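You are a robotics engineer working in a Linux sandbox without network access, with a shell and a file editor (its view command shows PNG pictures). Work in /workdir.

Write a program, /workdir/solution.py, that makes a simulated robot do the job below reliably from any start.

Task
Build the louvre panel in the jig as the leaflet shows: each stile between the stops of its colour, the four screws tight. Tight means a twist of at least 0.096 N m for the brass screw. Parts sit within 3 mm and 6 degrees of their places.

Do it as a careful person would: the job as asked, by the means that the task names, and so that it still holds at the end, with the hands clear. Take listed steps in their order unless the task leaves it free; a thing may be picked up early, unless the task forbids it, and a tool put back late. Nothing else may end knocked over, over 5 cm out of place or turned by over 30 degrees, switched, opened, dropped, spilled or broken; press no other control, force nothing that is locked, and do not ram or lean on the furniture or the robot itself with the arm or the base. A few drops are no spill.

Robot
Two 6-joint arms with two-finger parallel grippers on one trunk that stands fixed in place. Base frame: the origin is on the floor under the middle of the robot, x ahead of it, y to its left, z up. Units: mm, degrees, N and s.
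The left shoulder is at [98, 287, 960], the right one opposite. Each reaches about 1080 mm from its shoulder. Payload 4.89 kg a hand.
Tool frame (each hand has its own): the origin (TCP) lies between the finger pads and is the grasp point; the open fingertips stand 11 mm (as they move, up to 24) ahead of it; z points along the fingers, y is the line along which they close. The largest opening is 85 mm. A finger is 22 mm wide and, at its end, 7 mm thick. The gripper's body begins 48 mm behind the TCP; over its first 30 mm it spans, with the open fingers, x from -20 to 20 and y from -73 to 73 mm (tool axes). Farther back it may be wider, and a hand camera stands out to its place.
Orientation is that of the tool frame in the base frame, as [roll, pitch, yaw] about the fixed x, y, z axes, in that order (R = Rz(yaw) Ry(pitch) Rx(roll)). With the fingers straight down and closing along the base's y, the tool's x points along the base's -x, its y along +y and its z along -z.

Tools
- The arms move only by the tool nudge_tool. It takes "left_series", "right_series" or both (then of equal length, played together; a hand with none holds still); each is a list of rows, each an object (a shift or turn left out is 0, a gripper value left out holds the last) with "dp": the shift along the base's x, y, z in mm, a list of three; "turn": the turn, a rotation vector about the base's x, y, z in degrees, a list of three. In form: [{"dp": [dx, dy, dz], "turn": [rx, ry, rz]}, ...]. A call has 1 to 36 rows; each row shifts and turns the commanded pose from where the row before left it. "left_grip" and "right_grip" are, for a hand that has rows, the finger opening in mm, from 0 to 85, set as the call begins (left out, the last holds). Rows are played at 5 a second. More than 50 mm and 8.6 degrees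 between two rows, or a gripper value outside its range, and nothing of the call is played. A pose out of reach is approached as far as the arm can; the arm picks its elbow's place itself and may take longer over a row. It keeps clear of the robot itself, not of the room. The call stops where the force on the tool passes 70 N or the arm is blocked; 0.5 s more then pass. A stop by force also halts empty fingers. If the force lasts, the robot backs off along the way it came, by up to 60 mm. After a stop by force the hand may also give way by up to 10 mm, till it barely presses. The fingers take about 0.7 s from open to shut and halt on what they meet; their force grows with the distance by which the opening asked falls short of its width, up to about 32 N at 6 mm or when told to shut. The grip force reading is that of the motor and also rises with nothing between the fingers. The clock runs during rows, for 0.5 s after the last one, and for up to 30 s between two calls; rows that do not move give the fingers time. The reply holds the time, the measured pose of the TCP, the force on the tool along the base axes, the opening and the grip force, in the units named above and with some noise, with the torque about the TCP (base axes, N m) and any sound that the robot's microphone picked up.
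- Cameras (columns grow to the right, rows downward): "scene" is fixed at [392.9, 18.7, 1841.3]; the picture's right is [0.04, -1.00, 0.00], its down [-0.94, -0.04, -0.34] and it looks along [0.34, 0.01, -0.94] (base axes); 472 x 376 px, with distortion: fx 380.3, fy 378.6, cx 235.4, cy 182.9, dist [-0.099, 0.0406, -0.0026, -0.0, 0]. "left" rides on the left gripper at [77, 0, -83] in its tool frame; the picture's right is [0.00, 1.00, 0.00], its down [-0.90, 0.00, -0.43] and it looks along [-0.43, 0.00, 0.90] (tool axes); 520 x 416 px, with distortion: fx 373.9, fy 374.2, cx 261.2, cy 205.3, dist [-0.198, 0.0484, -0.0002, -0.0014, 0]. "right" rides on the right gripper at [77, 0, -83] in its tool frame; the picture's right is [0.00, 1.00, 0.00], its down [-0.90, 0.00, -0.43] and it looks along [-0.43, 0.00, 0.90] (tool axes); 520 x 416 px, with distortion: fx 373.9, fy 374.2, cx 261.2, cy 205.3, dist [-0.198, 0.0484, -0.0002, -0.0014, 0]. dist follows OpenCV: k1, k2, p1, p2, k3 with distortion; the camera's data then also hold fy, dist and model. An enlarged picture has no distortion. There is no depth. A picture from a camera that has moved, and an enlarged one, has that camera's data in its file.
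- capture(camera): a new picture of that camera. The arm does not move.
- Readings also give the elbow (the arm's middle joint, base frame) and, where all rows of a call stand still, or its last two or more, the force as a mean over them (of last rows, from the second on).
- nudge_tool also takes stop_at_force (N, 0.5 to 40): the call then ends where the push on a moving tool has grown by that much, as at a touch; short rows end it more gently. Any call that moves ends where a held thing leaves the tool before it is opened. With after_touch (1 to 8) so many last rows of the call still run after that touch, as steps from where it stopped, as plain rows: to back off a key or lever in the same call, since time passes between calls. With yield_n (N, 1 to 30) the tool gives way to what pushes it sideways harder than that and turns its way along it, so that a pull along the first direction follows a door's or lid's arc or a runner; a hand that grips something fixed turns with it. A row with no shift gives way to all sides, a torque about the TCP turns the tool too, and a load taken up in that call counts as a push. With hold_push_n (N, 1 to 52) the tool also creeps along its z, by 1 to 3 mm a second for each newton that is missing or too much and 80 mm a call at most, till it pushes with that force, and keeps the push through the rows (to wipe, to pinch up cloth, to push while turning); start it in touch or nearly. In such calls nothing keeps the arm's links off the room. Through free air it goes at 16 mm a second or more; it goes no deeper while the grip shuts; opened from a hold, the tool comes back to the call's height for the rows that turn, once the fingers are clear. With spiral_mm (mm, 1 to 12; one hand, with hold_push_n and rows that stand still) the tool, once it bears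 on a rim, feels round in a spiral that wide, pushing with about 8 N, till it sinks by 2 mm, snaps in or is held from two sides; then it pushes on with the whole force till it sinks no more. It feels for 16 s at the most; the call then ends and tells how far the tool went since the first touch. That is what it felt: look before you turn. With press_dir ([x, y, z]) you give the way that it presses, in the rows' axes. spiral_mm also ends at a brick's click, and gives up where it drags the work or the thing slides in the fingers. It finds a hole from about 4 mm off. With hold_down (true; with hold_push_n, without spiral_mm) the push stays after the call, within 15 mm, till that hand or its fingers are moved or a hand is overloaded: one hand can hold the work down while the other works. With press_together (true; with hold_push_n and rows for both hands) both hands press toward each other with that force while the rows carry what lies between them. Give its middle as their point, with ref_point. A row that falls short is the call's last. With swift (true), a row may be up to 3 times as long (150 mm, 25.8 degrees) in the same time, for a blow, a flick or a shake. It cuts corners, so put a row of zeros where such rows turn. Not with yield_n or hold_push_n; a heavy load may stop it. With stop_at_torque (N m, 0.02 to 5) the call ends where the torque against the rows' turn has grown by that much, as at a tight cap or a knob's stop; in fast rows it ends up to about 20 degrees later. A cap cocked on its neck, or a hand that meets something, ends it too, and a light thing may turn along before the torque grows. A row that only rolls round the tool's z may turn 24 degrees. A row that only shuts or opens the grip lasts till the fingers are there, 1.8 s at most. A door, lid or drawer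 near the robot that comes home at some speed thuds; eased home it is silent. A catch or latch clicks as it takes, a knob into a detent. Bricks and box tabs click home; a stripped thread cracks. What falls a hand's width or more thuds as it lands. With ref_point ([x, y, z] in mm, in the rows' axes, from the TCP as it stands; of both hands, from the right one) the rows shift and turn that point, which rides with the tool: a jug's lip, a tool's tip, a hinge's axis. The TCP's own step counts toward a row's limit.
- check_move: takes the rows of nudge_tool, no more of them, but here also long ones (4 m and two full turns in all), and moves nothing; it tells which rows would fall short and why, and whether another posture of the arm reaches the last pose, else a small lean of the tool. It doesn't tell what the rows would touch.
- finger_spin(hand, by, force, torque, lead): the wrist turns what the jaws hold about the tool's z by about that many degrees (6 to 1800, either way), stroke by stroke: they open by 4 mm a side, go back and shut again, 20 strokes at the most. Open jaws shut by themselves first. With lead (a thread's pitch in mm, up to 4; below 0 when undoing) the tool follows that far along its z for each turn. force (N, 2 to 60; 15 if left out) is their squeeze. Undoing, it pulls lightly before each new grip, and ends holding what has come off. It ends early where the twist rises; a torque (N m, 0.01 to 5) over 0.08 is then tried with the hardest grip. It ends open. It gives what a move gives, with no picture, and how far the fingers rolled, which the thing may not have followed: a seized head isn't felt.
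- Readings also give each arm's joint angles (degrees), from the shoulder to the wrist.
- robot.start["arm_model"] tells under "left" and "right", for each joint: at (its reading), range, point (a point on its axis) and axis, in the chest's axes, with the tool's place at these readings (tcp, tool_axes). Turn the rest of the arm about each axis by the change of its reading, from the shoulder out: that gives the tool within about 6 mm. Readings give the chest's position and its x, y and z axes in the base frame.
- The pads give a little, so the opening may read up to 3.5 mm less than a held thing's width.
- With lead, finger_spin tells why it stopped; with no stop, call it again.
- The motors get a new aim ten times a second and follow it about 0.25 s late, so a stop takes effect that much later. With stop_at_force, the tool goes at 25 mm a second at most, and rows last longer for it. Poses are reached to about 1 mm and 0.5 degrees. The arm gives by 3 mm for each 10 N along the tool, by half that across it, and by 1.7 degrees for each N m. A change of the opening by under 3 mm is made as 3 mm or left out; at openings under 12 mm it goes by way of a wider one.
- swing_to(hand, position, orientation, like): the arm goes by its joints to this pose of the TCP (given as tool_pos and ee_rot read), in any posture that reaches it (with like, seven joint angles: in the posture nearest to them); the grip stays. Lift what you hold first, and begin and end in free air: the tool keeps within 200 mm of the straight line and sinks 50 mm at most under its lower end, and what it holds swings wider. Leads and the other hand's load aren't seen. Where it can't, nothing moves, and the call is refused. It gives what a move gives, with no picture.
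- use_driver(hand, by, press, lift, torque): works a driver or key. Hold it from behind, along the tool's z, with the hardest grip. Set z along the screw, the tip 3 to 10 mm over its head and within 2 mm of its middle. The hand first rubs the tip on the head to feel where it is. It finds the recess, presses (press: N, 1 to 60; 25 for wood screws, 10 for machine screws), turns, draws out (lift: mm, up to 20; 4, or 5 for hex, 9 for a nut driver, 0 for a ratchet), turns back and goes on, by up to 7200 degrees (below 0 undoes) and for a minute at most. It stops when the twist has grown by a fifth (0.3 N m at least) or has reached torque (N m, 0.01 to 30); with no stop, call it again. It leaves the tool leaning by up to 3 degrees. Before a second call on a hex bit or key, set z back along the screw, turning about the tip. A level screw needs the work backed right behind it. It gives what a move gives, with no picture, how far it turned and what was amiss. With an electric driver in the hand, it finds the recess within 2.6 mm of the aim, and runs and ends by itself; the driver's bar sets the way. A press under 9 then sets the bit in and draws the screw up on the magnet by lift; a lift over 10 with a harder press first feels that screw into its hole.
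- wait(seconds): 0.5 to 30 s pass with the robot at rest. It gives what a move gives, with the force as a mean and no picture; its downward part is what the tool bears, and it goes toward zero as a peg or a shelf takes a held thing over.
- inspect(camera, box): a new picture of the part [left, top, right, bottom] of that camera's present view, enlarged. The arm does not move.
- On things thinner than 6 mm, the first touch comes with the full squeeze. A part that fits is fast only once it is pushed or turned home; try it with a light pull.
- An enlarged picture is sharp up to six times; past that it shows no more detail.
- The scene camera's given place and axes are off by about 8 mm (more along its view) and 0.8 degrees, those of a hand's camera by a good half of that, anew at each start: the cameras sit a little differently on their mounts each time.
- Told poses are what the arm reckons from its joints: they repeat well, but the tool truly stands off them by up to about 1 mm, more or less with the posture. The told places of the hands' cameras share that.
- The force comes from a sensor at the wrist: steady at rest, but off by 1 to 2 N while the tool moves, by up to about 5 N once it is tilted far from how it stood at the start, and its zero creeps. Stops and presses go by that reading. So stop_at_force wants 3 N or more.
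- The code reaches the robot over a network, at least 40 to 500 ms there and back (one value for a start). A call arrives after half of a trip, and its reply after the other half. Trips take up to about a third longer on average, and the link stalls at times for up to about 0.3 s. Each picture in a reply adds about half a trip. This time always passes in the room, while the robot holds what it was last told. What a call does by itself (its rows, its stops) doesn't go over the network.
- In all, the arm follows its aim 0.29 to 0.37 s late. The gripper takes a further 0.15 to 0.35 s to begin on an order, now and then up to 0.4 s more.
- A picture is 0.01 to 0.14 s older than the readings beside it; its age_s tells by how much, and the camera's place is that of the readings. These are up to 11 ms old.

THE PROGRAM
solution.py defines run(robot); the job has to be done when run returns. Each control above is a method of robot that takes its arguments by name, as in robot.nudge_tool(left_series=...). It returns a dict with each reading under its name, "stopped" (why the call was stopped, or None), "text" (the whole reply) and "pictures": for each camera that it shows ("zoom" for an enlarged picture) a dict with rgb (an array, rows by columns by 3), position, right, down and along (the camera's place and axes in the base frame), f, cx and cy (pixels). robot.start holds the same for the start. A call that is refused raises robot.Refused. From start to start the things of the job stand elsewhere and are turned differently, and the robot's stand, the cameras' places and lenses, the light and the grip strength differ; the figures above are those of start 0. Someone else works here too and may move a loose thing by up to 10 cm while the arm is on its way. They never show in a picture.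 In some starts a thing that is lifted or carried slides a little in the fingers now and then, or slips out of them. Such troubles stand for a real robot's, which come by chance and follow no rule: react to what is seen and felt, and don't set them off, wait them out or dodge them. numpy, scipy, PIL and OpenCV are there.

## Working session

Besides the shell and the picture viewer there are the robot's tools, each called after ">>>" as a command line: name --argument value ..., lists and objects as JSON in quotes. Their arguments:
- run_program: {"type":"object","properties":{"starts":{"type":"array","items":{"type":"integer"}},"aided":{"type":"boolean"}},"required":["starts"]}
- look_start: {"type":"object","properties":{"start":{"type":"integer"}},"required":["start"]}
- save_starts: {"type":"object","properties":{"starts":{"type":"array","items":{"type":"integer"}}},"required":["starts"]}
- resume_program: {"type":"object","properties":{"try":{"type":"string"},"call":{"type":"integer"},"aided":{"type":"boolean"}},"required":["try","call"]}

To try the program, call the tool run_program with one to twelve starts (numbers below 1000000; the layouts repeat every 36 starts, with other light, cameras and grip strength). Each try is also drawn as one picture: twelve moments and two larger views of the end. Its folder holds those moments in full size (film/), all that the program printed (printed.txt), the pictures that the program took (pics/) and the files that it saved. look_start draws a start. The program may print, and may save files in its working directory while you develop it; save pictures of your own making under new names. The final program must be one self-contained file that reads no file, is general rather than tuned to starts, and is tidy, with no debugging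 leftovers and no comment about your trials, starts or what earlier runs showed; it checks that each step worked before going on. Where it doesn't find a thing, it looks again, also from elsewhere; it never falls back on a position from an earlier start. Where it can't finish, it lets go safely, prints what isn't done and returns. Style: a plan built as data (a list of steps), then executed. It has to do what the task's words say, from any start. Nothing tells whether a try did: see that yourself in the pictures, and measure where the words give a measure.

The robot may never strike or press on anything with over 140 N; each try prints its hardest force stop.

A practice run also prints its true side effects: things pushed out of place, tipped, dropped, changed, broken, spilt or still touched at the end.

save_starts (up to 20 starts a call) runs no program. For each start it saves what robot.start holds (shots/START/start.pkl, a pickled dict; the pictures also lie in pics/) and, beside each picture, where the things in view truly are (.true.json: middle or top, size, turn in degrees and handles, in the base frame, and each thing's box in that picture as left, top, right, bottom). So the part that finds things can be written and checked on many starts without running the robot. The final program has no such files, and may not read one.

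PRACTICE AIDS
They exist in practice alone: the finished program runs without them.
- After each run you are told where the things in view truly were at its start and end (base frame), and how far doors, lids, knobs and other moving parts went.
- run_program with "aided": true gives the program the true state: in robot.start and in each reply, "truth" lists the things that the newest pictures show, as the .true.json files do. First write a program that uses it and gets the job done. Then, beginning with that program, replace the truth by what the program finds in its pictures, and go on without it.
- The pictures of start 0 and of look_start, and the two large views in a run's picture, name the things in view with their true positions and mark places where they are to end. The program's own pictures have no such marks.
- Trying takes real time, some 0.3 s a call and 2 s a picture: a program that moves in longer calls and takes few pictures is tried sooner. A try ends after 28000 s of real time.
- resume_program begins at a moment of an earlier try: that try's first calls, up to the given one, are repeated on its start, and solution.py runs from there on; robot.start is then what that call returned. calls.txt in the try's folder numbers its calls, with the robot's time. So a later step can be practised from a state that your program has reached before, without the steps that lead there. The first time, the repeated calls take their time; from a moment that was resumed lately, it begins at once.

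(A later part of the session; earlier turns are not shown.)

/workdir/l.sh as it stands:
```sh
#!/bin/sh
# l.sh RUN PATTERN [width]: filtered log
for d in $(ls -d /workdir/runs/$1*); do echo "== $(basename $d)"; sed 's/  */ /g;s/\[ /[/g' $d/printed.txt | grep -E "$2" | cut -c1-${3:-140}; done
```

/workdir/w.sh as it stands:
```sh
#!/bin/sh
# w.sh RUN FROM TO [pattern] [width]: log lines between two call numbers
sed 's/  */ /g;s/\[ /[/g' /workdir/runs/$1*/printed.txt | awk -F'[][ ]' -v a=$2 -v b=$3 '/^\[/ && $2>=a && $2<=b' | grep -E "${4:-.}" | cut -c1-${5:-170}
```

```bash
cd /workdir && cat src/55_woodwork.py src/60_slats.py
```

```text
# ---------------------------------------------------------------- picking up and setting down

def grasp_pose(width, low, offset, tilt, flip):
    """The tool's pose in a part's frame: across its y, leaning along it, the pads' lowest corner at height low."""
    lean = np.radians(tilt)
    anchor = shift(offset, 0, low + 8 * np.cos(lean) + 11 * abs(np.sin(lean)))
    return anchor @ turn(z=flip) @ turn(y=-tilt) @ FINGERS_DOWN @ shift(z=8 - fingertip(width))


def bar_grasps(shape, T, depths, offsets, tilts, lean=0):
    """(cost, width, grasp) options across a bar that lies at this pose; the first depths and offsets are liked best."""
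    R = upright(T)
    _, width, height = np.abs(shape.size @ R[:3, :3]).round()
    depths = [height - 0.9, height - 3] if height < 12 else depths
    return [(abs(tilt - lean) / 8 + abs(abs(offset) - abs(offsets[0])) / 12 + 2.5 * rank, width,
             R @ turn(z=flip) @ grasp_pose(width, height / 2 - depth, offset, tilt, 0))
            for rank, depth in enumerate(depths) for flip in (0, 180) for tilt in tilts for offset in offsets]


def choose_grasp(hand, name, options, seats, rise=60.0, T=None, limit=NO_WAY):
    """Of (cost, width, grasp) options, the best one where the part is, or at T, and at some seat: (width, opening, grasp)."""
    best, T = (limit, None), hand.world.poses[name] if T is None else T
    skip = (name, "bench") if kind_of(name).shape is SCREW else (name,)
    for width in sorted({option[1] for option in options}):
        costs, _, grasps = (np.array(part) for part in zip(*[option for option in options if option[1] == width]))
        if len(seats):
            costs = costs + np.min([hand.price(seat @ grasps, width + 4, skip, rise) for seat in seats], 0)
        for snag in hand.world.snags:
            costs = costs + 8 * (np.linalg.norm((T @ grasps)[:, :3, 3] - snag, axis=1) < 15)
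        for spare, extra in ((10, 0.0), (5, 1.5)):
            total = costs + extra + hand.price(T @ grasps, width + spare, skip, rise)
            if total.min() < best[0]:
                best = total.min(), (width, width + spare, grasps[total.argmin()])
    note("grasp", name, best[0], *(best[1] or ()))  # dev
    return best[1]


def way_out(tool):
    """The steepest way up between the pads of a tool at this pose."""
    across = tool[:3, 1]
    return unit((0, 0, 1.001) - across * across[2])


def between_pads(measured, grasp):
    """A load's pose in the tool frame: as measured, but square and midway between the pads."""
    (x, _, z), (_, pitch, _) = difference(inverse(grasp), measured)
    return moved(inverse(grasp), (x, 0, z), (0, pitch, 0))


def take(hand, name, choice, slack, rise=60.0, touch=False):
    """Grips a thing as chosen, after a last look from above, and lifts it.

    With touch, the thing is small: the fingers feel for the bench first, and it may turn between them."""
    if choice is None:
        raise Trouble(f"there is no way to grip the {name}")
    world, (width, opening, grasp) = hand.world, choice
    up = way_out(world.poses[name] @ grasp)
    hand.travel(moved(world.poses[name] @ grasp, rise * up), opening)
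    view = hand.look()
    keep("hover " + name, view, T=world.poses[name])  # dev
    if not world.refit(name, [view], slack):
        world.snags.append((world.poses[name] @ grasp)[:3, 3])
        raise Trouble(f"the {name} does not show where it was")
    goal = world.poses[name] @ grasp
    hand.settle(moved(goal, np.round(rise * up)))
    if not hand.slide((4 * touch - rise) * up, 6.0) and touch:
        hand.slide((0, 0, -7), 3.0, 1.0)
    if distance(hand.pose, goal)[0] < 3.2:
        hand.grip(0)
    note("gripped", hand.gap, hand.force, np.r_[difference(goal, hand.pose)])  # dev
    if not (3.0 if touch else width - 3.5) < hand.gap < width + 3.5:
        world.snags.append(goal[:3, 3])
        hand.grip(max(opening, hand.gap + 5))
        hand.line(moved(hand.aim, rise * up), 15)
        raise Trouble(f"the fingers did not close on the {name}")
    hand.held, hand.load = name, (world.shapes[name], between_pads(inverse(hand.pose) @ world.poses[name], grasp))
    world.drop(name)
    world.lost.pop(name, None)
    if hand.line(above(hand.aim, 15), 5) or hand.line(above(hand.aim, rise - 15), 15):
        raise Trouble(f"the {name} did not come up")


def fit_slid(hand, tool, views, slack):
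    """The fit of a hand's load, with its tool at this pose. If need be, it is sought further down between the pads."""
    shape, held = hand.load
    best = Fit(shape, tool @ held, views, slack)
    if min(best.share, best.support) < 0.7:
        pinch, enough = tool @ shift(z=fingertip(hand.gap) - 5), best.share + best.support + 0.25
        for sag, swing in itertools.product(np.arange(5) * slack[2], (0, -8, 8, -16, 16)):
            T = moved(pinch, -sag * way_out(tool), swing * tool[:3, 1]) @ inverse(pinch) @ tool @ held
            fit = Fit(shape, T, views, slack)
            if fit.share + fit.support > enough:
                best, enough = fit, fit.share + fit.support + 0.05
    return best


def check_load(hand, view, slack):
    """Brings the load's pose in the fingers up to date from a view of the hand's own camera."""
    shape, held = hand.load
    fit = fit_slid(hand, view.tool, [view], slack)
    keep("load " + hand.held, view, T=fit.pose)  # dev
    note("load", hand.gap, fit.share, fit.support, np.r_[difference(view.tool @ held, fit.pose)])  # dev
    if fit.share < 0.5:
        raise Trouble(f"the {hand.held} has shifted in the fingers")
    hand.load = shape, inverse(view.tool) @ fit.pose
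    view.blinds[1] = shape, fit.pose


def best_seat(hand, seats, rise=60.0):
    """The number of the seat that the hand reaches best with its load."""
    prices = hand.price(np.array(seats) @ inverse(hand.load[1]), hand.gap + 4, rise=rise)
    if prices.min() >= NO_WAY:
        raise Trouble(f"the {hand.held} cannot be brought to its place as it is held")
    return prices.argmin()


def lower(hand, goal, mouth):
    """Lowers the load to the goal's height, most gently between the two heights of mouth. Tells how far short it stays.

    A part that is caught at one end turns in the fingers at a light push, so a twist ends the descent too."""
    stages = (mouth[0], 6.0, 3.0), (mouth[1], 3.5, 0.5), (5, 6.0, 3.0), (-4, 6.0, 1.0)
    idle, before, short = hand.torque, np.inf, hand.pose[2, 3] - goal[2, 3]
    while 1.0 < short < before - 1.2 and np.linalg.norm(hand.torque - idle) < 0.25:
        height, force, step = next(stage for stage in stages if short > stage[0] + 2)
        met = hand.slide((0, 0, height - short), force, step)
        before, short = short, hand.pose[2, 3] - goal[2, 3]
        note("down", met, hand.force, hand.torque - idle, np.r_[difference(goal, hand.pose)])  # dev
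    return short


def leave(hand, rise=60.0):
    """Lets go of the load where it stands, and draws the fingers off it."""
    shape, held = hand.load
    hand.world.put(hand.held, shape, hand.pose @ held)
    hand.release(hand.gap + 6)
    hand.line(moved(hand.aim, rise * way_out(hand.aim)), 15)


def set_down(hand, rest):
    """Sets the load down gently at a pose."""
    goal = rest @ inverse(hand.load[1])
    hand.travel(above(goal, 60))
    if not hand.slide((0, 0, -52), 4.0):
        hand.slide((0, 0, -14), 3.0, 1.0)
    note("set down", hand.held, hand.force, goal, np.r_[difference(goal, hand.pose)])  # dev
    leave(hand)


# ---------------------------------------------------------------- stiles, rails and beads

GRIP_SLACK = (1.5, 3, 1, 0.3, 0.3, 1)
LOAD_SLACK = (6, 0.4, 5, 0.4, 6, 0.4)
SEARCH = [(0, 0), (-1, 0), (1, 0), (0, 1), (0, -1), (0, 0), (-2, 0), (2, 0)]  # the shifts tried where a part does not go in


def woodwork_grasps(shape, T, depths=(25, 18, 12)):
    return bar_grasps(shape, T, depths, np.array([0, -1, 1, -2, 2, -3, 3]) * 0.08 * shape.size[0], range(-40, 41, 8))


def lay_aside(shop, name, seats=()):
    """Lays a part on a free spot from where it can be brought to one of the seats.

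    One that does not lie the right way up is set down on an edge, so that it tips over onto its next face."""
    hand, world, shape = shop.right, shop.world, kind_of(name).shape
    T = world.poses[name] if hand.held != name else FINGERS_DOWN @ hand.load[1]
    R = upright(T)
    length, width, height = np.abs(shape.size @ R[:3, :3])
    tipping = R[2, 2] < 0.5
    spots = shop.free_spots(length, width + 30 * tipping)
    if hand.held != name:
        take(hand, name, choose_grasp(hand, name, woodwork_grasps(shape, T, (10,) if tipping else (18, 12)), ()), GRIP_SLACK)
    tilt = tipping * (np.degrees(np.arctan2(width, height)) + 7)
    lift = (width * np.sin(np.radians(tilt)) + height * np.cos(np.radians(tilt))) / 2
    rolls = [side * tilt for side in (-1, 1) if (turn(x=90 * side) @ inverse(R))[2, 2] > -0.5] if tipping else [0]
    rests = np.array([spot @ flat(0, 0, lift, yaw) @ turn(x=roll) @ inverse(R) for spot in spots for yaw in (0, 180) for roll in rolls])
    if not len(rests):
        raise Trouble(f"there is no room on the bench for the {name}")
    prices = hand.price(rests @ inverse(hand.load[1]), hand.gap + 6) + np.linspace(0, 3, len(rests))
    rests = rests[np.argsort(prices)]
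    if len(seats) and not tipping:
        options = woodwork_grasps(shape, np.eye(4), (18,))
        tried = rests[::max(1, len(rests) // 60)][:40]
        rests = list(itertools.islice((T for T in tried if choose_grasp(hand, name, options, seats, T=T)), 3)) or rests
    set_down(hand, rests[best_seat(hand, rests[:3])])
    if tipping:
        world.lost[name] = world.poses.pop(name)


def pick_woodwork(shop, name, seats):
    hand = shop.right
    for _ in range(4):
        T = shop.locate(hand, name, shop.survey_woodwork)
        choice = choose_grasp(hand, name, woodwork_grasps(kind_of(name).shape, T), seats) if upright(T)[2, 2] > 0.5 else None
        if choice is not None:
            return take(hand, name, choice, GRIP_SLACK)
        lay_aside(shop, name, seats)
    raise Trouble(f"the {name} does not come to lie where it can be taken")


def clear_jig(shop):
    """Looks for the woodwork, and moves what lies on the jig to the bench."""
    hand, world = shop.right, shop.world
    if hand.held:
        lay_aside(shop, hand.held)
    overview = shop.survey_woodwork()
    for name in WOODWORK:
        if name not in world.poses:
            shop.hunt(hand, name, overview)
    for name in WOODWORK:
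        if np.all(np.abs(apply(inverse(hand.jig) @ world.poses[name], world.shapes[name].skin)[:, :2]) < (118, 150), 1).any():
            shop.locate(hand, name, shop.survey_woodwork)
            lay_aside(shop, name)
    shop.jig_cleared = True


def between_stiles(shop, y, z):
    """The pose midway between the stiles as they lie, at y along the panel and z over the plate."""
    near, far = (apply(shop.world.poses[name], (x, 5, 0))[:2] for name, x in (("red stile", -y), ("blue stile", y)))
    return flat(*(near + far) / 2, PLATE + z, np.degrees(np.arctan2(*(far - near)[::-1])))


def stile_seats(shop, side):
    return [shop.right.jig @ flat(90 * side, 0, 18, 90 * side)]


def rail_seats(shop, side):
    return [between_stiles(shop, 120 * side, 18) @ turn(z=flip) for flip in (0, 180)]


def bead_seats(shop, side):
    return [shop.world.poses["blue stile" if side > 0 else "red stile"] @ shift(z=22)]


def view_panel(shop, stiles=True):
    """Looks at the whole panel and, unless told not to, brings the stiles' poses up to date."""
    view = shop.right.look_at(shop.spot(0, 0, 30), 300)
    keep("panel", view)  # dev
    for name in sorted(shop.seated & {"red stile", "blue stile"}) if stiles else ():
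        shop.world.refit(name, [view], (2, 1, 2, 0.2, 0.2, 0.5))
    return view


def panel_offset(shop, view):
    """How far off its known place the panel shows from here. What the hand holds shows just as far off."""
    world, offsets = shop.world, [(np.inf, np.zeros(3))]
    for name in ("red stile", "blue stile"):
        fit = Fit(world.shapes[name], world.poses[name], [view], (2, 1.5, 2, 0.3, 0.3, 0.2), world.things(skip=(name,)))
        note("offset", name, fit.share, fit.spread, difference(world.poses[name], fit.pose)[0])  # dev
        if fit.share > 0.6:
            offsets.append((fit.spread[0], difference(world.poses[name], fit.pose)[0]))
    return shift(*min(offsets, key=lambda offset: offset[0])[1])


def snug_down(hand, goal, out, mouth):
    """Lowers a stile or a bead a little inboard, then brings it against the jig's outer stops. Tells how far short it stays."""
    hand.settle(above(moved(goal, -2 * out), hand.pose[2, 3] - goal[2, 3]))
    short = lower(hand, goal, mouth)
    if short > 4.5:
        return short
    hand.line(above(hand.aim, 2), 2)
    hand.slide(5 * out, 3.0, 0.5)
    note("against", hand.force, np.r_[difference(goal, hand.pose)])  # dev
    return lower(hand, goal, mouth)


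def miss_of(T, seat, reach):
    """How far a part's two ends, so far from its middle, are off their places."""
    ends = [(-reach, 0, 0), (reach, 0, 0)]
    return apply(T, ends) - apply(seat, ends)


def fit_woodwork(shop, name, seats_of, side):
    hand, world = shop.right, shop.world
    shop.park(shop.left)
    if hand.held:
        lay_aside(shop, hand.held)
    pick_woodwork(shop, name, seats_of(shop, side))
    way = best_seat(hand, seats_of(shop, side))
    seat = seats_of(shop, side)[way]
    along, out = seat[:3, 0], -seat[:3, 1]
    for dx, dy in SEARCH:
        hand.travel(above(seat @ inverse(hand.load[1]), 62))
        view = hand.look()
        check_load(hand, view, LOAD_SLACK)
        best_seat(hand, [seat])
        if seats_of is rail_seats:
            goal = panel_offset(shop, view) @ seat @ shift(dx, dy) @ inverse(hand.load[1])
            hand.settle(above(goal, 62))
            short = lower(hand, goal, (39, 28))
        else:
            goal = seat @ shift(1.5 * dx - shop.misses.get(name, 0.0), dy) @ inverse(hand.load[1])
            short = snug_down(hand, goal, out, (46, 38) if seats_of is stile_seats else (11, 4))
        if short < 2.2:
            break
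        hand.line(above(hand.aim, 62 - short), 10)
    else:
        raise Trouble(f"the {name} does not go down into its place")
    leave(hand)
    view = view_panel(shop, stiles=seats_of is not bead_seats)
    if not world.refit(name, [view], (4, 3, 2, 0.5, 1, 1.5)):
        raise Trouble(f"the {name} is not to be seen in its place")
    miss = miss_of(world.poses[name], seats_of(shop, side)[way], HOLE_X)
    note("MISS", name, miss.ravel())  # dev
    allowed = 1.5 + 0.15 * shop.tries if seats_of is bead_seats else 2.3
    if abs(miss.mean(0) @ along) > allowed or np.abs(miss).max() > 2.5:
        shop.misses[name] = shop.misses.get(name, 0.0) + np.clip(0.7 * miss.mean(0) @ along, -1, 1)
        raise Trouble(f"the {name} is not quite in its place")
    shop.seated.add(name)


# ---------------------------------------------------------------- slats
# The grooves slope so that only the right hand can follow them; the left one fetches the slats for it.

SLAT_SLACK = (6, 0.3, 5, 0.5, 5, 0.5)


def pick_slat(shop, name):
    """Takes a slat near one end: by its faces where it stands on edge, by its edges where it lies flat."""
    hand = shop.left
    T = shop.locate(hand, name, shop.survey_supplies)
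    if abs(T[2, 2]) > 0.7:
        options = bar_grasps(SLAT, T, (20, 13), (-52, -44, -60), (30, 24, 38, 12), 30)
    else:
        options = bar_grasps(SLAT, T, (), (-52, -44, -60, -68), range(-24, 41, 8), 8)
    options += [(cost + 1, width, grasp @ turn(z=180)) for cost, width, grasp in options]
    take(hand, name, choose_grasp(hand, name, options, (), 50.0), (1.5, 2, 1, 1, 0.3, 1), 50.0)


def watch_load(hand, far, yaw, tilt):
    """The other hand's view of the slat in this hand, and the slat's pose in it."""
    guess = hand.pose @ hand.load[1]
    view = hand.other.look_at(guess[:3, 3], far, yaw, tilt, (0, 15, -15, 30, -30), grip=50.0)
    view.blinds.append((gripper_shape(hand.gap), hand.pose))
    fit = fit_slid(hand, hand.pose, [view], SLAT_SLACK)
    keep("watch", view, T=fit.pose)  # dev
    note("watch", fit.share, fit.support, np.r_[difference(np.eye(4), inverse(guess) @ fit.pose)])  # dev
    if fit.share < 0.55:
        raise Trouble(f"the slat has shifted in the {hand.side} hand")
    view.blinds.append((SLAT, fit.pose))
    return view, fit.pose


def meeting(shop):
    """Where over the jig to pass the slat on, and its pose in the left hand for that."""
    left, right = shop.left, shop.right
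    helds = [T for T in (left.load[1] @ half for half in HALF_TURNS) if inverse(T)[0, 3] > 0]
    options = [(right.jig @ flat(x, y, 125, yaw) @ turn(x=roll), held)
               for x, y in ((-20, -20), (-50, 20)) for yaw in (90, 70, 110, 180, 0) for roll in range(-45, 46, 15) for held in helds]
    costs = np.arange(len(options)) * 0.02
    for hand, poses in ((left, [T @ inverse(held) for T, held in options]), (right, [T @ FINGERS_DOWN for T, _ in options])):
        poses = np.array(poses)
        costs += hand.price(poses, 50.0) + 10 * (1 + poses[:, 2, 2]) ** 2
    note("meeting", costs.min(), options[costs.argmin()][0])  # dev
    return options[costs.argmin()]


def hand_over(shop, depth):
    """Passes the slat from the left hand to the right one, which grips it so deep."""
    left, right, name = shop.left, shop.right, shop.left.held
    shop.park(right)
    place, held = meeting(shop)
    left.load = SLAT, held
    left.travel(place @ inverse(held))
    _, slat = watch_load(left, 210, (yaw_of(place) - 25) % 180 - 45, 45)
    left.load = SLAT, inverse(left.pose) @ slat
    grasps = np.array([grasp_pose(7, 19 - depth, offset, 0, 0) for offset in (-20, -26, -32, -38)])
    grasp = grasps[np.minimum(right.room(slat @ grasps, 22.0, skip=("other load",)), 5).argmax()]
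    goal = slat @ grasp
    right.travel(goal @ shift(z=-36), 22.0)
    right.settle(goal @ shift(z=-36))
    if right.slide(goal[:3, 3] - right.pose[:3, 3], 4.0):
        right.line(right.aim @ shift(z=-36))
        raise Trouble("the right hand met the slat")
    right.settle(goal)
    right.grip(0)
    note("taken over", right.gap, right.force, right.torque, np.r_[difference(goal, right.pose)])  # dev
    if abs(right.gap - 7) > 3:
        right.grip(22)
        right.line(right.aim @ shift(z=-36))
        raise Trouble("the right hand did not get the slat")
    right.held, right.load = name, (SLAT, between_pads(inverse(right.pose) @ slat, grasp))
    left.release(22)
    left.line(left.aim @ shift(z=-60), 20)


def slide_down(hand, length, force):
    """Goes along the grooves by whole steps of the arm. Tells whether it met something."""
    steps = int(round(length / np.sqrt(2)))
    marks = [*range(2, abs(steps), 2), abs(steps)]
    return hand.play([moved(hand.aim, np.sign(steps) * k * np.array([0, 1, -1])) for k in marks], stop_at_force=force)


def sight_slat(shop):
    """Brings the slat's pose in the right hand up to date; the left camera sees its face, and so how it has slid.

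    Tells how far across the grooves the right camera sees the panel off its known place."""
    hand = shop.right
    view, seen = watch_load(hand, 230, -90, 45)
    guess = hand.pose @ hand.load[1]
    (x, _, z), (_, pitch, _) = difference(np.eye(4), inverse(guess) @ inverse(panel_offset(shop, view)) @ seen)
    hand.load = SLAT, nudged(hand.load[1], (x, 0, z, 0, pitch, 0))
    across = panel_offset(shop, hand.look())[:3, 3] @ guess[:3, 1]
    note("sight", np.array([x, z, pitch]), across)  # dev
    return across


def enter_slat(shop, place):
    """Slides the slat into its grooves as far as the fingers can follow, and lets go. Tells how far it has yet to go."""
    hand = shop.right

    def short():
        return (inverse(seat) @ hand.pose @ hand.load[1])[2, 3]

    shop.park(shop.left)
    hand.travel(place @ shift(z=66) @ inverse(hand.load[1]))
    for dx, dy in SEARCH:
        seat = place @ shift(y=sight_slat(shop))
        goals = np.array([seat @ shift(dx, 0.9 * dy, z) @ inverse(hand.load[1]) for z in range(12, 55)])
        stop = 12 + np.argmax(np.r_[hand.room(goals[:16], 11.0) > 0.5, True])
        hand.line(goals[-1], 6)
        hand.settle(goals[-1])
        note("slat at", dx, dy, stop, (inverse(seat) @ hand.pose @ hand.load[1]))  # dev
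        slide_down(hand, short() - stop, 4.0)
        left_to_go = short()
        note("slid", left_to_go, hand.force, hand.torque)  # dev
        if left_to_go < 30.5:
            hand.release(11)
            slide_down(hand, -18, 15.0)
            return left_to_go
        slide_down(hand, left_to_go - 54, 15.0)
    raise Trouble("the slat does not enter its grooves")


def push_slat(shop, place, out):
    """Pushes a slat that stands out by so much to the ends of its grooves, with the shut fingertips."""
    hand, push = shop.right, place @ shift(y=4) @ grasp_pose(0, 19, -10, 0, 0)
    hand.travel(push @ shift(z=-out - 8), 0.0)
    slide_down(hand, out + 9, 5.0)
    note("pushed", (inverse(push) @ hand.pose)[:3, 3], hand.force)  # dev
    hand.line(hand.aim @ shift(z=-50), 15)


def slat_in_grooves(shop, name, place):
    """Looks for a slat in the grooves. Tells how far its ends are off their places, or None if there is none."""
    world = shop.world
    shop.park(shop.left)
    view = view_panel(shop)
    fits = [Fit(SLAT, place @ shift(z=out), [view], (2, 0.5, 5, 1, 2, 0.3), world.things(skip=(name,))) for out in (0, 10, 20, 30)]
    fit = max(fits, key=lambda fit: fit.share - 0.1 * (fit is not fits[0]))
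    note("MISS", name, np.array([fit.share for fit in fits]), miss_of(fit.pose, place, 80).ravel())  # dev
    if fit.share < 0.55 or abs((inverse(place) @ fit.pose)[1, 3]) > 2.5:
        return None
    world.put(name, SLAT, fit.pose)
    return miss_of(fit.pose, place, 80)


def fit_slat(shop, name, y, depth):
    def place():
        return between_stiles(shop, y, 19) @ turn(x=45)

    held = name in (shop.left.held, shop.right.held)
    miss = slat_in_grooves(shop, name, place()) if shop.tries and not held else None
    if miss is not None:
        push_slat(shop, place(), np.linalg.norm(miss, axis=1).max())
    else:
        if not held:
            shop.park(shop.right)
            pick_slat(shop, name)
        if shop.right.held != name:
            hand_over(shop, depth)
        out = enter_slat(shop, place())
        shop.world.lost[name] = place()
        push_slat(shop, place(), out)
    miss = slat_in_grooves(shop, name, place())
    if miss is None or miss[:, 2].max() > 1.8 or np.linalg.norm(miss, axis=1).max() > 3.5:
        raise Trouble("the slat is not home")
    shop.seated.add(name)
```

```bash
cd /workdir && ./w.sh 035_start105 440 500; echo; ./w.sh 035_start91 410 470; ls runs/035_start105/v04[5-9]*; ls runs/035_start91/v04[2-6]*
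```

```text
[442 910] refit slat 6 1.00 1.00 <[762.1 238.1 766.9] r[-0.1 -0. 1.7]> [-0.18 -0.05 -0.07 0.19 -0.02 -0.07]
[445 918] gripped 6.90 [0.56 -0.53 0.84] [0.17 0.31 -0.05 -0.3 0.29 -0.02]
[447 921] meeting 0.29 <[808.3 -120.5 877. ] r[0. 0. 90.]>
[451 931] watch 0.96 0.90 [1.21 -0.1 1.96 -0.42 0.15 -0.05]
[454 939] taken over 6.90 [-0.65 -0.7 0.8 ] [0.11 -0.07 0. ] [0.14 -0.53 -0.42 0.16 0.02 -0.05]
[461 958] watch 1.00 1.00 [-0.78 -0. -0.91 0.11 -0.19 0.05]
[461 958] offset red stile 0.83 [0.92 0.62 1.18 0.29 0.28 0.18] [-0.47 0.31 0.14]
[461 958] offset blue stile 0.97 [0.9 0.57 1.13 0.29 0.27 0.17] [-0.08 0.18 0.33]
[463 960] offset red stile 0.88 [0.83 0.17 0.55 0.3 0.16 0.09] [-0.18 0.06 -0.33]
[463 960] offset blue stile 0.98 [1.62 1.06 0.67 0.29 0.23 0.19] [-0.18 0.1 0.06]
[463 960] sight [-0.7 -1.01 -0.19] -0.19
[465 964] slat at 0 0 26 <[0.5 -0. 54.6] r[-0.1 0. -0.1]>
[466 966] slid 42.61 [-0.5 0. -1.5] [0.18 -0.18 -0.11]
[470 971] watch 1.00 1.00 [0.24 0.03 1.09 0.05 -0.76 -0.12]
[470 971] offset red stile 0.83 [0.81 0.4 1.28 0.3 0.28 0.18] [-0.7 0.13 0.08]
[470 971] offset blue stile 0.98 [0.75 0.75 1.14 0.29 0.25 0.16] [0. -0.27 0.16]
[472 973] offset red stile 0.91 [0.74 0.16 0.48 0.3 0.15 0.08] [0.12 -0.1 -0.1 ]
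[472 973] offset blue stile 0.98 [1.63 1.08 0.65 0.29 0.24 0.19] [-0.03 0.03 0.38]
[472 973] sight [0.23 0.78 -0.76] -0.14
[473 975] slat at -1 0 26 <[-1.6 -0.6 53.6] r[-0. 0.2 -0.1]>
[474 978] slid 25.71 [1.1 0. 0.3] [0.22 -0.11 0.07]
[478 987] pushed [0.29 0.63 -4.63] [0.7 0.3 -0.4]
[483 998] refit blue stile 0.96 0.90 <[918.8 -100.5 770.4] r[0. -0. 89.9]> [0.1 0.57 0.42 0.02 0.01 0.02]
[483 998] refit red stile 0.77 0.57 <[738.3 -100.2 770.6] r[0. 0. -90.]> [0. 0.66 0.56 0. -0. 0.05]
[483 998] MISS slat 6 [0.5 0.46 0.38 0.32] [0. 0.55 -0.54 0. 0.53 -0.52]
[483 998] TROUBLE slide in slat 6 the slat is not home None None
[490 1010] refit blue stile 0.98 0.94 <[918.8 -100.6 770.2] r[0. -0. 89.9]> [-0.02 -0.07 0.22 0.01 0.01 0. ]
[490 1010] refit red stile 0.76 0.55 <[738.2 -100.3 770.4] r[0. -0. -90.1]> [-0.05 -0.13 0.41 -0. -0.01 -0.08]
[490 1010] MISS slat 6 [0.5 0.55 0.39 0.27] [0. 0.01 -0.01 0. 0.05 -0.05]
[500 1028] found driver <[839.3 430.9 966.1] r[0.2 0.1 19.3]>
[500 1028] tool block 0.78 <[799.3 418.4 740. ] r[0. -0. 19.3]>
[500 1028] found comb <[763.4 190.3 740. ] r[0. 0. 91.8]>
[500 1028] found screw block <[903.6 214.1 740. ] r[-0. -0. 89.8]>

[413 888] refit slat 6 1.00 1.00 <[795.5 401.1 767.5] r[-0.8 -0. 171.7]> [1.92 0.53 -0.08 0.17 -0.02 -0.17]
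[413 888] grasp slat 6 0.82 7.00 17.00 <[60.2 -0. 25.1] r[180. 30. -0.]>
[416 893] refit slat 6 1.00 1.00 <[795.1 401.3 766.9] r[-0.8 -0. 171.6]> [-0.4 0.21 -0.66 -0.08 -0.01 -0.07]
[421 903] gripped 6.80 [-0.53 1.03 -1.98] [0.71 0.48 0.12 0.11 0.07 0.01]
[423 907] meeting 0.30 <[808.7 -20.3 877. ] r[0. 0. 90.]>
[427 916] watch 0.84 0.80 [0.81 -0.07 1.48 -0.26 -0.33 -0.03]
[430 925] taken over 7.20 [0.67 -0.16 0.03] [0.05 -0.09 -0.05] [-0.08 -0.38 0. -0.15 -0.28 -0.03]
[437 944] watch 1.00 1.00 [-1.56 0.1 -1.45 0.11 0.26 0.01]
[437 944] offset red stile 0.92 [0.75 0.58 1.25 0.28 0.28 0.18] [-1.3 0.46 0.49]
[437 944] offset blue stile 0.92 [0.76 0.59 1.32 0.29 0.28 0.17] [-0.76 0.51 -0.57]
[439 946] offset red stile 0.89 [0.88 0.15 0.57 0.3 0.17 0.08] [-0.44 -0.13 -0.1 ]
[439 946] offset blue stile 0.90 [1.65 1.04 0.69 0.29 0.25 0.19] [-0.4 0.25 0.08]
[439 946] sight [-0.25 -1.48 0.26] -0.16
[440 948] slat at 0 0 25 <[-0.3 -0.2 54.1] r[-0.2 0.2 0.1]>
[441 952] slid 24.61 [-1.1 -1.7 3.1] [-0.14 -0.1 -0.14]
[445 962] pushed [-0.63 0.98 -3.71] [-0.7 -0.2 3.8]
[450 973] refit blue stile 0.94 0.88 <[919.3 -0.3 770.5] r[0. -0. 89.9]> [0.08 0.25 0.49 0.01 0. 0.02]
[450 973] refit red stile 0.80 0.60 <[738.6 0.3 770.3] r[-0.1 0. -90. ]> [0.08 0.06 0.35 0. 0.05 0.01]
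[450 973] MISS slat 6 [0.5 0.46 0.37 0.35] [0. 0.15 -0.15 0. 0.17 -0.17]
[450 973] TROUBLE slide in slat 6 the slat is not home None None
[456 981] refit blue stile 0.94 0.86 <[919.2 -0.4 770.4] r[-0. -0. 90.]> [-0.06 -0.07 0.43 0.01 -0. 0.01]
[456 981] refit red stile 0.80 0.57 <[738.4 0.2 770.5] r[-0.1 -0. -89.9]> [-0.25 -0.07 0.55 -0.01 0.09 0.06]
[456 981] MISS slat 6 [0.5 0.55 0.36 0.35] [0. 0.03 -0.03 -0. -0.07 0.07]
[466 999] found driver <[822.8 520.8 966.8] r[0.4 0. 10.4]>
[466 999] tool block 0.94 <[781.3 515.2 740. ] r[0. 0. 10.4]>
[466 999] found comb <[782.8 322.5 740. ] r[-0. -0. 81.4]>
[466 999] found screw block <[958. 219.5 740. ] r[-0. -0. 119.8]>
runs/035_start105/v0451_watch_51.pkl
runs/035_start105/v0461_watch_52.pkl
runs/035_start105/v0470_watch_53.pkl
runs/035_start105/v0483_panel_54.pkl
runs/035_start105/v0490_panel_55.pkl
runs/035_start105/v0497_survey_56.pkl
runs/035_start105/v0497_survey_57.pkl
runs/035_start91/v0427_watch_50.pkl
runs/035_start91/v0437_watch_51.pkl
runs/035_start91/v0450_panel_52.pkl
runs/035_start91/v0456_panel_53.pkl
runs/035_start91/v0463_survey_54.pkl
runs/035_start91/v0463_survey_55.pkl
```

```bash
cd /workdir && cat src/30_vision.py && cat dev.py x.sh show.py
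```

```text
# ---------------------------------------------------------------- fitting shapes to pictures

def told_pose(picture):
    """The camera's pose as the robot reckons it: x right, y down, z along the view."""
    u, _, v = np.linalg.svd(np.array([picture["right"], picture["down"], picture["along"]], float).T)
    T = shift(*picture["position"])
    T[:3, :3] = u @ v
    return T


LENS = shift(76.9, 0, -82.1) @ turn(y=-25.48) @ turn(z=90)  # a hand's camera in the tool frame, as built


def hidden(eye, points, things, swell):
    """Which points lie behind the boxes of these (shape, pose) pairs, swollen by so many mm."""
    out = np.zeros(len(points), bool)
    for shape, T in things:
        back = inverse(T)
        out |= shape.meets(apply(back, eye), apply(back, points), swell) < 1
    return out


class View:
    """A picture from a hand's camera, which sits off its told place by mount. The fingers are blinds in it."""

    def __init__(self, picture, gap, mount, tint):
        self.rgb = np.minimum(np.asarray(picture["rgb"], np.float32) * np.float32(tint), 255)
        self.told = told_pose(picture)
        self.pose, self.tool = self.told @ mount, self.told @ inverse(LENS)
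        self.blinds = [(gripper_shape(gap), self.tool)]
        self.focal = np.array([picture["f"], picture.get("fy", picture["f"])], float)
        self.centre = np.array([picture["cx"], picture["cy"]], float)
        self.dist = np.array(picture.get("dist", np.zeros(5)), float)
        self.size = np.array(self.rgb.shape[1::-1])
        self.smooth = cv2.GaussianBlur(self.rgb, (0, 0), 0.7)

    def pixels(self, local):
        """Where points in the camera's frame fall in the picture."""
        depth = np.maximum(local[..., 2], 1.0)
        x, y = local[..., 0] / depth, local[..., 1] / depth
        k1, k2, p1, p2, k3 = self.dist
        r = np.minimum(x * x + y * y, 4.0)
        bent = [x * k + 2 * p1 * x * y + p2 * (r + 2 * x * x), y * k + p1 * (r + 2 * y * y) + 2 * p2 * x * y]
        return np.stack(bent, -1) * self.focal + self.centre

    def project(self, points):
        return self.pixels(apply(inverse(self.pose), points))

    def ray(self, pixel):
        """The direction, in the base frame, in which this pixel looks."""
        guess = (np.asarray(pixel, float) - self.centre) / self.focal
        for _ in range(20):
            guess = guess + (pixel - self.pixels(np.append(guess, 1.0))) / self.focal
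        return unit(self.pose[:3, :3] @ np.append(guess, 1.0))

    def inside(self, pixels, margin=2):
        return np.all((pixels >= margin) & (pixels <= self.size - 1 - margin), -1)

    def sample(self, pixels, image=None):
        pixels = np.asarray(pixels, np.float32)
        image = self.smooth if image is None else image
        return cv2.remap(image, pixels[..., 0], pixels[..., 1], cv2.INTER_LINEAR, borderMode=cv2.BORDER_REPLICATE)

    def free(self, others=()):
        """An image that is 0 where the fingers or these other things cover the picture, else 1."""
        mask = np.ones(self.rgb.shape[:2], np.float32)
        for shape, T in [*self.blinds, *others]:
            for low, high in zip(shape.low - 2, shape.high + 2):
                steps = [np.linspace(a, b, 7) for a, b in zip(low, high)]
                local = apply(inverse(self.pose) @ T, list(itertools.product(*steps)))
                local = local[local[:, 2] > 0.3 * np.hypot(local[:, 0], local[:, 1])]
                if len(local):
                    cv2.fillConvexPoly(mask, cv2.convexHull(self.pixels(local).astype(np.int32)), 0.0)
        return mask

    def sees(self, points, others=(), own=None):
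        points = np.atleast_2d(points)
        blinds = [blind for blind in self.blinds if blind[0] is not own]
        eye = self.pose[:3, 3]
        return self.inside(self.project(points)) & ~hidden(eye, points, blinds, 1.5) & ~hidden(eye, points, others, 0.3)


class Trace:
    """The visible edge pieces of a shape in a view, and how the picture changes across each."""
    STEP = 0.5

    def __init__(self, view, shape, T, others, reach):
        self.view = view
        points, halves = shape.pieces(apply(inverse(T), view.pose[:3, 3]))
        mids, halves = apply(T, points), halves @ T[:3, :3].T
        keep = view.sees(mids - halves, others, shape) & view.sees(mids + halves, others, shape)
        along = view.project(mids + halves) - view.project(mids - halves)
        length = np.linalg.norm(along, axis=1)
        keep &= length > 1.0
        self.points = points[keep]
        self.owners = shape.owners[shape.meets(apply(inverse(T), view.pose[:3, 3]), shape.mids, -0.15) == 1][keep] if type(shape) is Shape else None  # dev
        self.pixels, along = view.project(mids[keep]), along[keep]
        self.normals = along[:, ::-1] * [-1, 1] / length[keep, None]
        self.worth = np.sqrt(np.minimum(length[keep] / 10, 1.0))
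        self.offsets = np.arange(-reach - 3, reach + 3.1, self.STEP)
        self.change = self.score = np.zeros((0, len(self.offsets)))
        if keep.any():
            self.read_profiles(along)

    def read_profiles(self, along):
        spots = (self.pixels[:, None, None] + along[:, None, None] * np.linspace(-0.45, 0.45, 7)[:, None, None]
                 + self.normals[:, None, None] * self.offsets[:, None])
        colours = self.view.sample(spots.reshape(-1, len(self.offsets), 2))
        colours = colours.reshape(len(self.pixels), 7, -1, 3).mean(1)
        self.change = np.linalg.norm(gaussian_filter1d(colours, 1.0, axis=1, order=1), axis=2) / self.STEP
        floor = 2.0 + 0.02 * colours.mean(2)
        ridge = self.change - gaussian_filter1d(self.change, 5.0, axis=1)
        self.score = np.clip(2.2 * ridge / (self.change + floor), 0, 1)

    def predict(self, T, camera=None):
        """How far, across its edge and in pixels, each piece would lie from where it was traced."""
        local = apply(inverse(self.view.pose if camera is None else camera) @ T, self.points)
        return np.sum((self.view.pixels(local) - self.pixels) * self.normals, 1)

    def match(self, expected, width):
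        """The edge nearest to each expected offset: its offset, and how much it counts."""
        c = self.change
        peaks = np.zeros_like(c)
        peaks[:, 1:-1] = (c[:, 1:-1] >= c[:, :-2]) & (c[:, 1:-1] > c[:, 2:])
        merit = peaks * self.score * np.exp(-0.5 * ((self.offsets - expected[:, None]) / width) ** 2)
        rows, k = np.arange(len(c)), np.clip(merit.argmax(1), 1, c.shape[1] - 2)
        a, b, d = c[rows, k - 1], c[rows, k], c[rows, k + 1]
        fraction = np.clip(0.5 * (a - d) / np.minimum(a - 2 * b + d, -1e-6), -0.5, 0.5)
        strength = np.where(merit[rows, k] > 0.02, np.minimum(self.score[rows, k] / 0.5, 1.0), 0.0)
        return self.offsets[k] + fraction * self.STEP, strength * self.worth


def slopes(predict, size):
    """The Jacobian of predict at zero."""
    base = predict(np.zeros(size))
    return np.stack([(predict(d) - base) / 0.05 for d in np.eye(size) * 0.05], 1)


def best_on_grid(traces, jacobians, slack):
    """The change within the slack that lays most edge pieces on edges. Tries the three loosest ways."""
    spread = np.array([np.percentile(np.abs(column), 90) for column in np.vstack(jacobians).T]) * slack
    ways = np.argsort(-spread)[:3]
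    counts = np.clip(np.ceil(spread[ways] / 1.5), 1, 14).astype(int)
    blur = max(0.8, 0.55 * (spread[ways] / counts).max())
    grid = np.zeros((np.prod(2 * counts + 1), 6), np.float32)
    grid[:, ways] = list(itertools.product(*[np.linspace(-1, 1, 2 * n + 1) for n in counts]))
    total = -0.002 * sum(len(t.points) for t in traces) * np.sum(grid ** 2, 1)
    grid *= slack
    for trace, J in zip(traces, jacobians):
        table = gaussian_filter1d(trace.score, blur / trace.STEP, axis=1) * trace.worth[:, None]
        index = (grid @ J.T.astype(np.float32) - trace.offsets[0]) / trace.STEP + 0.5
        index = np.clip(index, 0, table.shape[1] - 1).astype(np.int32)
        total += table[np.arange(len(table)), index].sum(1)
    return grid[total.argmax()].astype(float)


class Fit:
    """A shape's pose as fitted to views, starting from a guess.

    slack says how far off the guess may be along and about the shape's own axes. support is the share
    of its edges that were found, for the loose direction that has least; score is the edges found less those
    missed; spread is the remaining doubt."""

    def __init__(self, shape, guess, views, slack, others=()):
        self.pose, self.share, self.support, self.score = guess, 0.0, 0.0, -np.inf
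        slack = np.maximum(np.asarray(slack, float), 1e-3)
        self.spread = slack
        lever = np.abs([shape.low, shape.high]).max()
        play = np.linalg.norm(slack[:3]) + np.radians(slack[3:].max()) * lever
        taken = np.zeros(6)
        for stage, widths in enumerate([(2.5, 2.0, 1.5), (1.5, 1.2, 1.0), (1.0, 1.0)]):
            traces = []
            for view in views:
                scale = view.focal[0] / np.linalg.norm(self.pose[:3, 3] - view.pose[:3, 3])
                reach = np.ceil(np.clip(play * scale, 4, 60)) if stage == 0 else 4
                traces.append(Trace(view, shape, self.pose, others, reach))
            traces = [t for t in traces if len(t.points)]
            if sum(len(t.points) for t in traces) < 6:
                return
            jacobians = [slopes(lambda d, t=t: t.predict(nudged(self.pose, d)), 6) for t in traces]
            J = np.vstack(jacobians)
            d = best_on_grid(traces, jacobians, slack) if stage == 0 else np.zeros(6)
            for width in widths:
                matches = [t.match(j @ d, width) for t, j in zip(traces, jacobians)]
                found, strength = (np.concatenate(part) for part in zip(*matches))
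                for _ in range(3):
                    weights = strength / (1 + ((found - J @ d) / (0.6 * width)) ** 2) ** 2
                    normal = J.T @ (J * weights[:, None]) + np.diag(slack ** -2)
                    d = np.linalg.solve(normal, J.T @ (weights * found) - taken / slack ** 2)
            self.pose, taken = nudged(self.pose, d), taken + d
        worth = np.concatenate([t.worth for t in traces])
        hits = strength * (np.abs(found - J @ d) < 1.2)
        telling = J ** 2 * slack ** 2
        loose = worth @ telling > 4.0
        self.share, self.score = hits.sum() / worth.sum(), 2 * hits.sum() - worth.sum()
        self.support = min([self.share, *((hits @ telling)[loose] / (worth @ telling)[loose])])
        self.spread = np.sqrt(np.diag(np.linalg.inv(normal)))


def calibrate(views, jig):
    """A camera's mount and the jig's pose, from views of the jig and of the fingers in front of it."""
    slack = np.array([6, 6, 12, 0.8, 0.8, 0.8, 20, 20, 0.1, 0.03, 0.03, 3])
    corners = list(itertools.product((-100, 100), (-140, 140), (20,)))
    seen = [inverse(v.pose) @ Fit(JIG, jig, [v], (14, 14, 4, 0.7, 0.7, 1.0)).pose for v in views]

    def misfit(x):
        gaps = [apply(nudged(v.told, x[:6]) @ T, corners) - apply(nudged(jig, x[6:]), corners)
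                for v, T in zip(views, seen)]
        return np.r_[np.ravel(gaps), x / slack]

    x = least_squares(misfit, np.zeros(12), loss="soft_l1").x
    for width in (3.0, 2.0, 1.2, 1.2):
        rows = []
        for view in views:
            view.pose, T = nudged(view.told, x[:6]), nudged(jig, x[6:])
            for shape, pose, share in ((JIG, T, 1.0), (*view.blinds[0], 0.0)):
                trace = Trace(view, shape, pose, (), 7)
                J = slopes(lambda d: trace.predict(nudged(pose, d[6:] * share), nudged(view.pose, d[:6])), 12)
                rows.append((J, *trace.match(np.zeros(len(J)), width)))
        J, found, strength = (np.concatenate(part) for part in zip(*rows))
        d = np.zeros(12)
        for _ in range(4):
            weights = 4 * strength / (1 + ((found - J @ d) / (0.6 * width)) ** 2) ** 2
            d = np.linalg.solve(J.T @ (J * weights[:, None]) + np.diag(slack ** -2), J.T @ (weights * found) - x / slack ** 2)
        x = x + d
    T = nudged(jig, x[6:])
    quality = np.mean((np.abs(found - J @ d) < 1) & (strength > 0))
    return nudged(np.eye(4), x[:6]), flat(*T[:2, 3], PLATE, yaw_of(T)), quality
import glob,pickle,os,sys,time,json
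for f in sorted(glob.glob('/workdir/src/[0-4]*.py')): exec(compile(open(f).read(),f,'exec'))
from PIL import Image
np.set_printoptions(precision=2,suppress=True,linewidth=200)
def draw(view,things,scale=1,gamma=1,others=(),im=None):
    if im is None:
        im=cv2.resize((255*np.clip(view.rgb/255,0,1)**gamma).astype(np.uint8),None,fx=scale,fy=scale,interpolation=cv2.INTER_CUBIC)
    for shape,T in things:
        m,h=shape.pieces(apply(inverse(T),view.pose[:3,3]));m=apply(T,m);h=h@T[:3,:3].T
        if not len(m): continue
        k=view.sees(m,[o for o in others if o[1] is not T],shape)
        for a,b in zip(view.project((m-.5*h)[k]),view.project((m+.5*h)[k])):
            cv2.line(im,tuple(np.round(((a+.5)*scale-.5)*16).astype(int)),tuple(np.round(((b+.5)*scale-.5)*16).astype(int)),(0,255,255),1,cv2.LINE_AA,4)
    return im
def save(ims,cols,name='/workdir/pics/s.png',scale=1):
    h=max(i.shape[0] for i in ims);w=max(i.shape[1] for i in ims)
    W=np.zeros(((len(ims)+cols-1)//cols*h,cols*w,3),np.uint8)
    for k,i in enumerate(ims):
        if i.ndim==2: i=np.dstack([i]*3)
        W[k//cols*h:k//cols*h+i.shape[0],k%cols*w:k%cols*w+i.shape[1]]=np.clip(i,0,255)
    if scale!=1: W=cv2.resize(W,None,fx=scale,fy=scale,interpolation=cv2.INTER_AREA)
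    Image.fromarray(W).save(name)
def label(im,t):
    im=np.ascontiguousarray(np.clip(im,0,255).astype(np.uint8))
    cv2.putText(im,str(t),(4,16),0,.5,(0,0,0),3);cv2.putText(im,str(t),(4,16),0,.5,(255,255,0),1);return im
def edge_offsets(shape,pairs,width=2.5):
    "pairs: (view,T,others). per-edge offset perpendicular to the edge, in the shape's frame"
    A={};
    for v,T,o in pairs:
        t=Trace(v,shape,T,o,6)
        if not len(t.points): continue
        J=slopes(lambda d:t.predict(T@shift(*d)),3);f,w=t.match(np.zeros(len(J)),width)
        for e,j,a,b in zip(t.owners,J,f,w): A.setdefault(e,[]).append((*j,a,b))
    out={}
    for e,r in sorted(A.items()):
        r=np.array(r);J=r[:,:3];d=np.zeros(3)
        for c in(4,2,1,1):
            w=r[:,4]/(1+((r[:,3]-J@d)/c)**2)
            N=J.T@(J*w[:,None])+np.eye(3)*2;d=np.linalg.solve(N,J.T@(w*r[:,3]))
        out[e]=(d,len(r),w.mean())
    return out
def param_fit(build,p0,T0,stations,others=(),iters=4,free=(1,1,1,.01,.01,1),cam=(.5,.5,.5,.08,.08,.08),width=3):
    "stations: list of lists of views sharing one camera pose"
    names=list(p0);p=np.array([p0[k] for k in names],float);n=len(p);T=T0.copy();ns=len(stations)
    dc=np.zeros((ns,6));base=[[v.pose.copy() for v in st] for st in stations]
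    for it in range(iters):
        S=build(**dict(zip(names,p)));E=S.edges
        dE=[(build(**dict(zip(names,p+d*.05))).edges-E)/.05 for d in np.eye(n)]
        rows=[];F=[];W=[]
        for k,st in enumerate(stations):
            for v,b in zip(st,base[k]):
                v.pose=nudged(b,dc[k]);t=Trace(v,S,T,others,8)
                if not len(t.points): continue
                a,bb=E[t.owners,0],E[t.owners,1];fr=(np.sum((t.points-a)*(bb-a),1)/np.sum((bb-a)**2,1))[:,None]
                Jo=slopes(lambda d:t.predict(nudged(T,d)),6);Jc=slopes(lambda d:t.predict(T,nudged(v.pose,d)),6)
                J=np.zeros((len(Jo),n+6+6*ns));J[:,n:n+6]=Jo;J[:,n+6+6*k:n+12+6*k]=Jc
                for i,e in enumerate(dE): J[:,i]=np.sum(Jo[:,:3]*(e[t.owners,0]*(1-fr)+e[t.owners,1]*fr),1)
                f,w=t.match(np.zeros(len(J)),width if it<2 else 1.5);rows.append(J);F.append(f);W.append(w)
        J=np.vstack(rows);F=np.concatenate(F);W=np.concatenate(W);sig=np.r_[np.full(n,2.),free,np.tile(cam,ns)];d=np.zeros(len(sig));cur=np.r_[np.zeros(n+6),dc.ravel()]
        for c in(3,2,1,1):
            w=W/(1+((F-J@d)/c)**2);N=J.T@(J*w[:,None])+np.diag(sig**-2);d=np.linalg.solve(N,J.T@(w*F)-cur/sig**2)
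        p+=d[:n];T=nudged(T,d[n:n+6]);dc+=d[n+6:].reshape(ns,6)
    sd=np.sqrt(np.diag(np.linalg.inv(N)))
    print(' '.join('%s=%.2f(%.2f)'%x for x in zip(names,p,sd)),'| pose',T[:3,3],round(yaw_of(T),2),'res',np.median(abs(F-J@d)).round(2))
    return dict(zip(names,p)),T
def load(run):
    D=pickle.load(open(glob.glob('/workdir/runs/%s*/d.pkl'%run)[0] if not os.path.exists(run) else run,'rb'))
    return {d['side'][0]+d['tag']:d for d in D}
def mkview(d,mount=np.eye(4),tint=(1,1,1)):
    return View(d['pic'],d['gap'],mount,tint)
RUNS={0:'009_start0',**{s:'010_start%d'%s for s in(9,21,22,24,32,33)}}
def setup(s):
    D=load(RUNS[s]);C=pickle.load(open('/workdir/cal.pkl','rb'));V={}
    for h in'rl':
        m,J=C[s,h];t=tint_from(mkview(D[h+'c0'],m),J)
        V.update({k:mkview(d,m,t) for k,d in D.items() if k[0]==h})
    return D,V,C[s,'r'][1]
def kept(path):
    d,k=pickle.load(open(glob.glob(path)[0],'rb'));v=View.__new__(View);v.__dict__.update(d);v.rgb=v.rgb.astype(np.float32);v.smooth=cv2.GaussianBlur(v.rgb,(0,0),.7)
    def sh(x):
        s=Shape.__new__(Shape);s.__dict__.update(x);return s
    v.blinds=[(sh(a),T) for a,T in v.blinds];v.k=k;return v
def note(*a): print(*a)
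def keep(*a,**k): pass
def pic(path):
    path=glob.glob(path)[0];j=json.load(open(path[:-4]+'.json'));j['rgb']=np.array(Image.open(path).convert('RGB'));return j
def ck(path): return pickle.load(open(glob.glob(path)[0],'rb'))
def world_at(path):
    d=ck(path);W={}
    for k,T in d['poses'].items():
        v=d['shapes'][k]
        if isinstance(v,str): s=eval(v)
        else: s=Shape.__new__(Shape);s.__dict__.update(v)
        W[k]=(s,T)
    return W
def note(*a):
    print(*[('<%s r%s>'%(x[:3,3].round(1),Rotation.from_matrix(x[:3,:3]).as_euler('xyz',degrees=True).round(1)) if isinstance(x,np.ndarray) and x.shape==(4,4) else '%.2f'%x if isinstance(x,(float,np.floating)) else x) for x in a])
def views_of(run,ckn,side,a,b,gap=85):
    h=ck('runs/%s/ck_%02d.pkl'%(run,ckn))['hands'][side]
    fs=[f for f in sorted(glob.glob('runs/%s/pics/*_%s.png'%(run,side))) if a<=int(os.path.basename(f).split('_')[0])<=b]
    return [View(pic(f),gap,h['mount'],h['tint']) for f in fs]
def views_of(run,ckn,side,a,b,gap=85):
    "hand pictures between two call numbers (full runs only)"
    h=ck('runs/%s/ck_%02d.pkl'%(run,ckn))['hands'][side]
    calls=[int(l.split()[0]) for l in open('runs/%s/calls.txt'%run) if 'capture' in l]
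    fs=sorted(f for f in glob.glob('runs/%s/pics/*.png'%run) if not os.path.basename(f).startswith('000'))
    fs=fs[-len(calls):]
    return [View(pic(f),gap,h['mount'],h['tint']) for c,f in zip(calls,fs) if a<=c<=b and side in f]
#!/bin/sh
# runs python from stdin with the dev helpers
cd /workdir; (echo "from dev import *"; cat) > /workdir/_x.py; python3 _x.py
from dev import *
fs=sorted(f for a in sys.argv[3:] for f in glob.glob('runs/'+a))
save([label(kept(f).rgb if f.endswith('pkl') else np.array(Image.open(f).convert('RGB')),os.path.basename(f)[:-4]) for f in fs],int(sys.argv[1]),scale=float(sys.argv[2]))
```

```bash
cd /workdir && ./l.sh 035 'MISS slat' 70 | awk '{printf "%s %s %s %s %s | ", $1,$5,$6,$7,$8} /slat 6/{print ""}' | cut -c1-260; python3 show.py 2 1.5 '035_start105/v0483*' '035_start91/v0450*'
```

```text
==     | [290 1 [1. 0.52 0.51 | [331 2 [1. 0.47 0.23 | [373 3 [1. 0.38 0.32 | [435 4 [1. 0.38 0.37 | [478 5 [1. 0.38 0.27 | [521 6 [0.72 0.49 0.39 | 
==     | [253 1 [1. 0.5 0.5 | [301 2 [1. 0.44 0.2 | [346 3 [0.93 0.39 0.26 | [387 4 [1. 0.38 0.28 | [434 5 [0.98 0.38 0.26 | [483 6 [0.5 0.46 0.38 | 
[490 6 [0.5 0.55 0.39 | 
[518 6 [0.52 0.55 0.38 | 
[546 6 [0.51 0.55 0.38 | 
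[583 6 [0.51 0.55 0.39 | 
==     | [253 1 [1. 0.54 0.35 | [316 2 [1. 0.52 0.28 | [385 3 [1. 0.47 0.39 | [427 4 [1. 0.39 0.38 | [471 5 [1. 0.38 0.33 | [516 6 [0.84 0.47 0.4 | 
==     | [252 1 [1. 0.55 0.54 | [304 2 [1. 0.52 0.25 | [369 3 [1. 0.49 0.32 | [412 4 [1. 0.4 0.28 | [454 5 [0.98 0.38 0.35 | [500 6 [0.89 0.52 0.42 | 
==     | [218 1 [1. 0.55 0.59 | [259 2 [0.99 0.48 0.17 | [303 3 [1. 0.38 0.24 | [345 4 [1. 0.39 0.44 | [390 5 [0.96 0.38 0.33 | [437 6 [0.69 0.44 0.39 | 
==     | [248 1 [1. 0.54 0.2 | [294 2 [1. 0.47 0.21 | [337 3 [1. 0.39 0.25 | [379 4 [1. 0.38 0.42 | [420 5 [1. 0.38 0.28 | [471 6 [0.67 0.5 0.4 | 
==     | [216 1 [1. 0.45 0.42 | [261 2 [1. 0.4 0.2 | [321 3 [0.91 0.38 0.21 | [365 4 [0.97 0.38 0.28 | [408 5 [0.96 0.38 0.24 | [450 6 [0.5 0.46 0.37 | 
[456 6 [0.5 0.55 0.36 | 
[496 6 [0.5 0.55 0.35 | 
[533 6 [0.5 0.55 0.37 | 
[570 6 [0.5 0.43 0.37 | 
==     | [236 1 [1. 0.55 0.31 | [280 2 [1. 0.45 0.3 | [320 3 [0.96 0.43 0.31 | [375 4 [1. 0.38 0.39 | [419 5 [1. 0.38 0.31 | [461 6 [0.74 0.42 0.39 | 
==     | [216 1 [1. 0.52 0.53 | [260 2 [1. 0.54 0.27 | [304 3 [0.96 0.49 0.26 | [345 4 [0.74 0.38 0.39 | [389 5 [1. 0.38 0.28 | [429 6 [0.82 0.45 0.38 | 
==     | [251 1 [1. 0.49 0.49 | [293 2 [1. 0.49 0.22 | [365 3 [0.99 0.4 0.3 | [406 4 [1. 0.38 0.43 | [452 5 [0.98 0.68 0.31 | [499 6 [0.67 0.45 0.37 | 
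```

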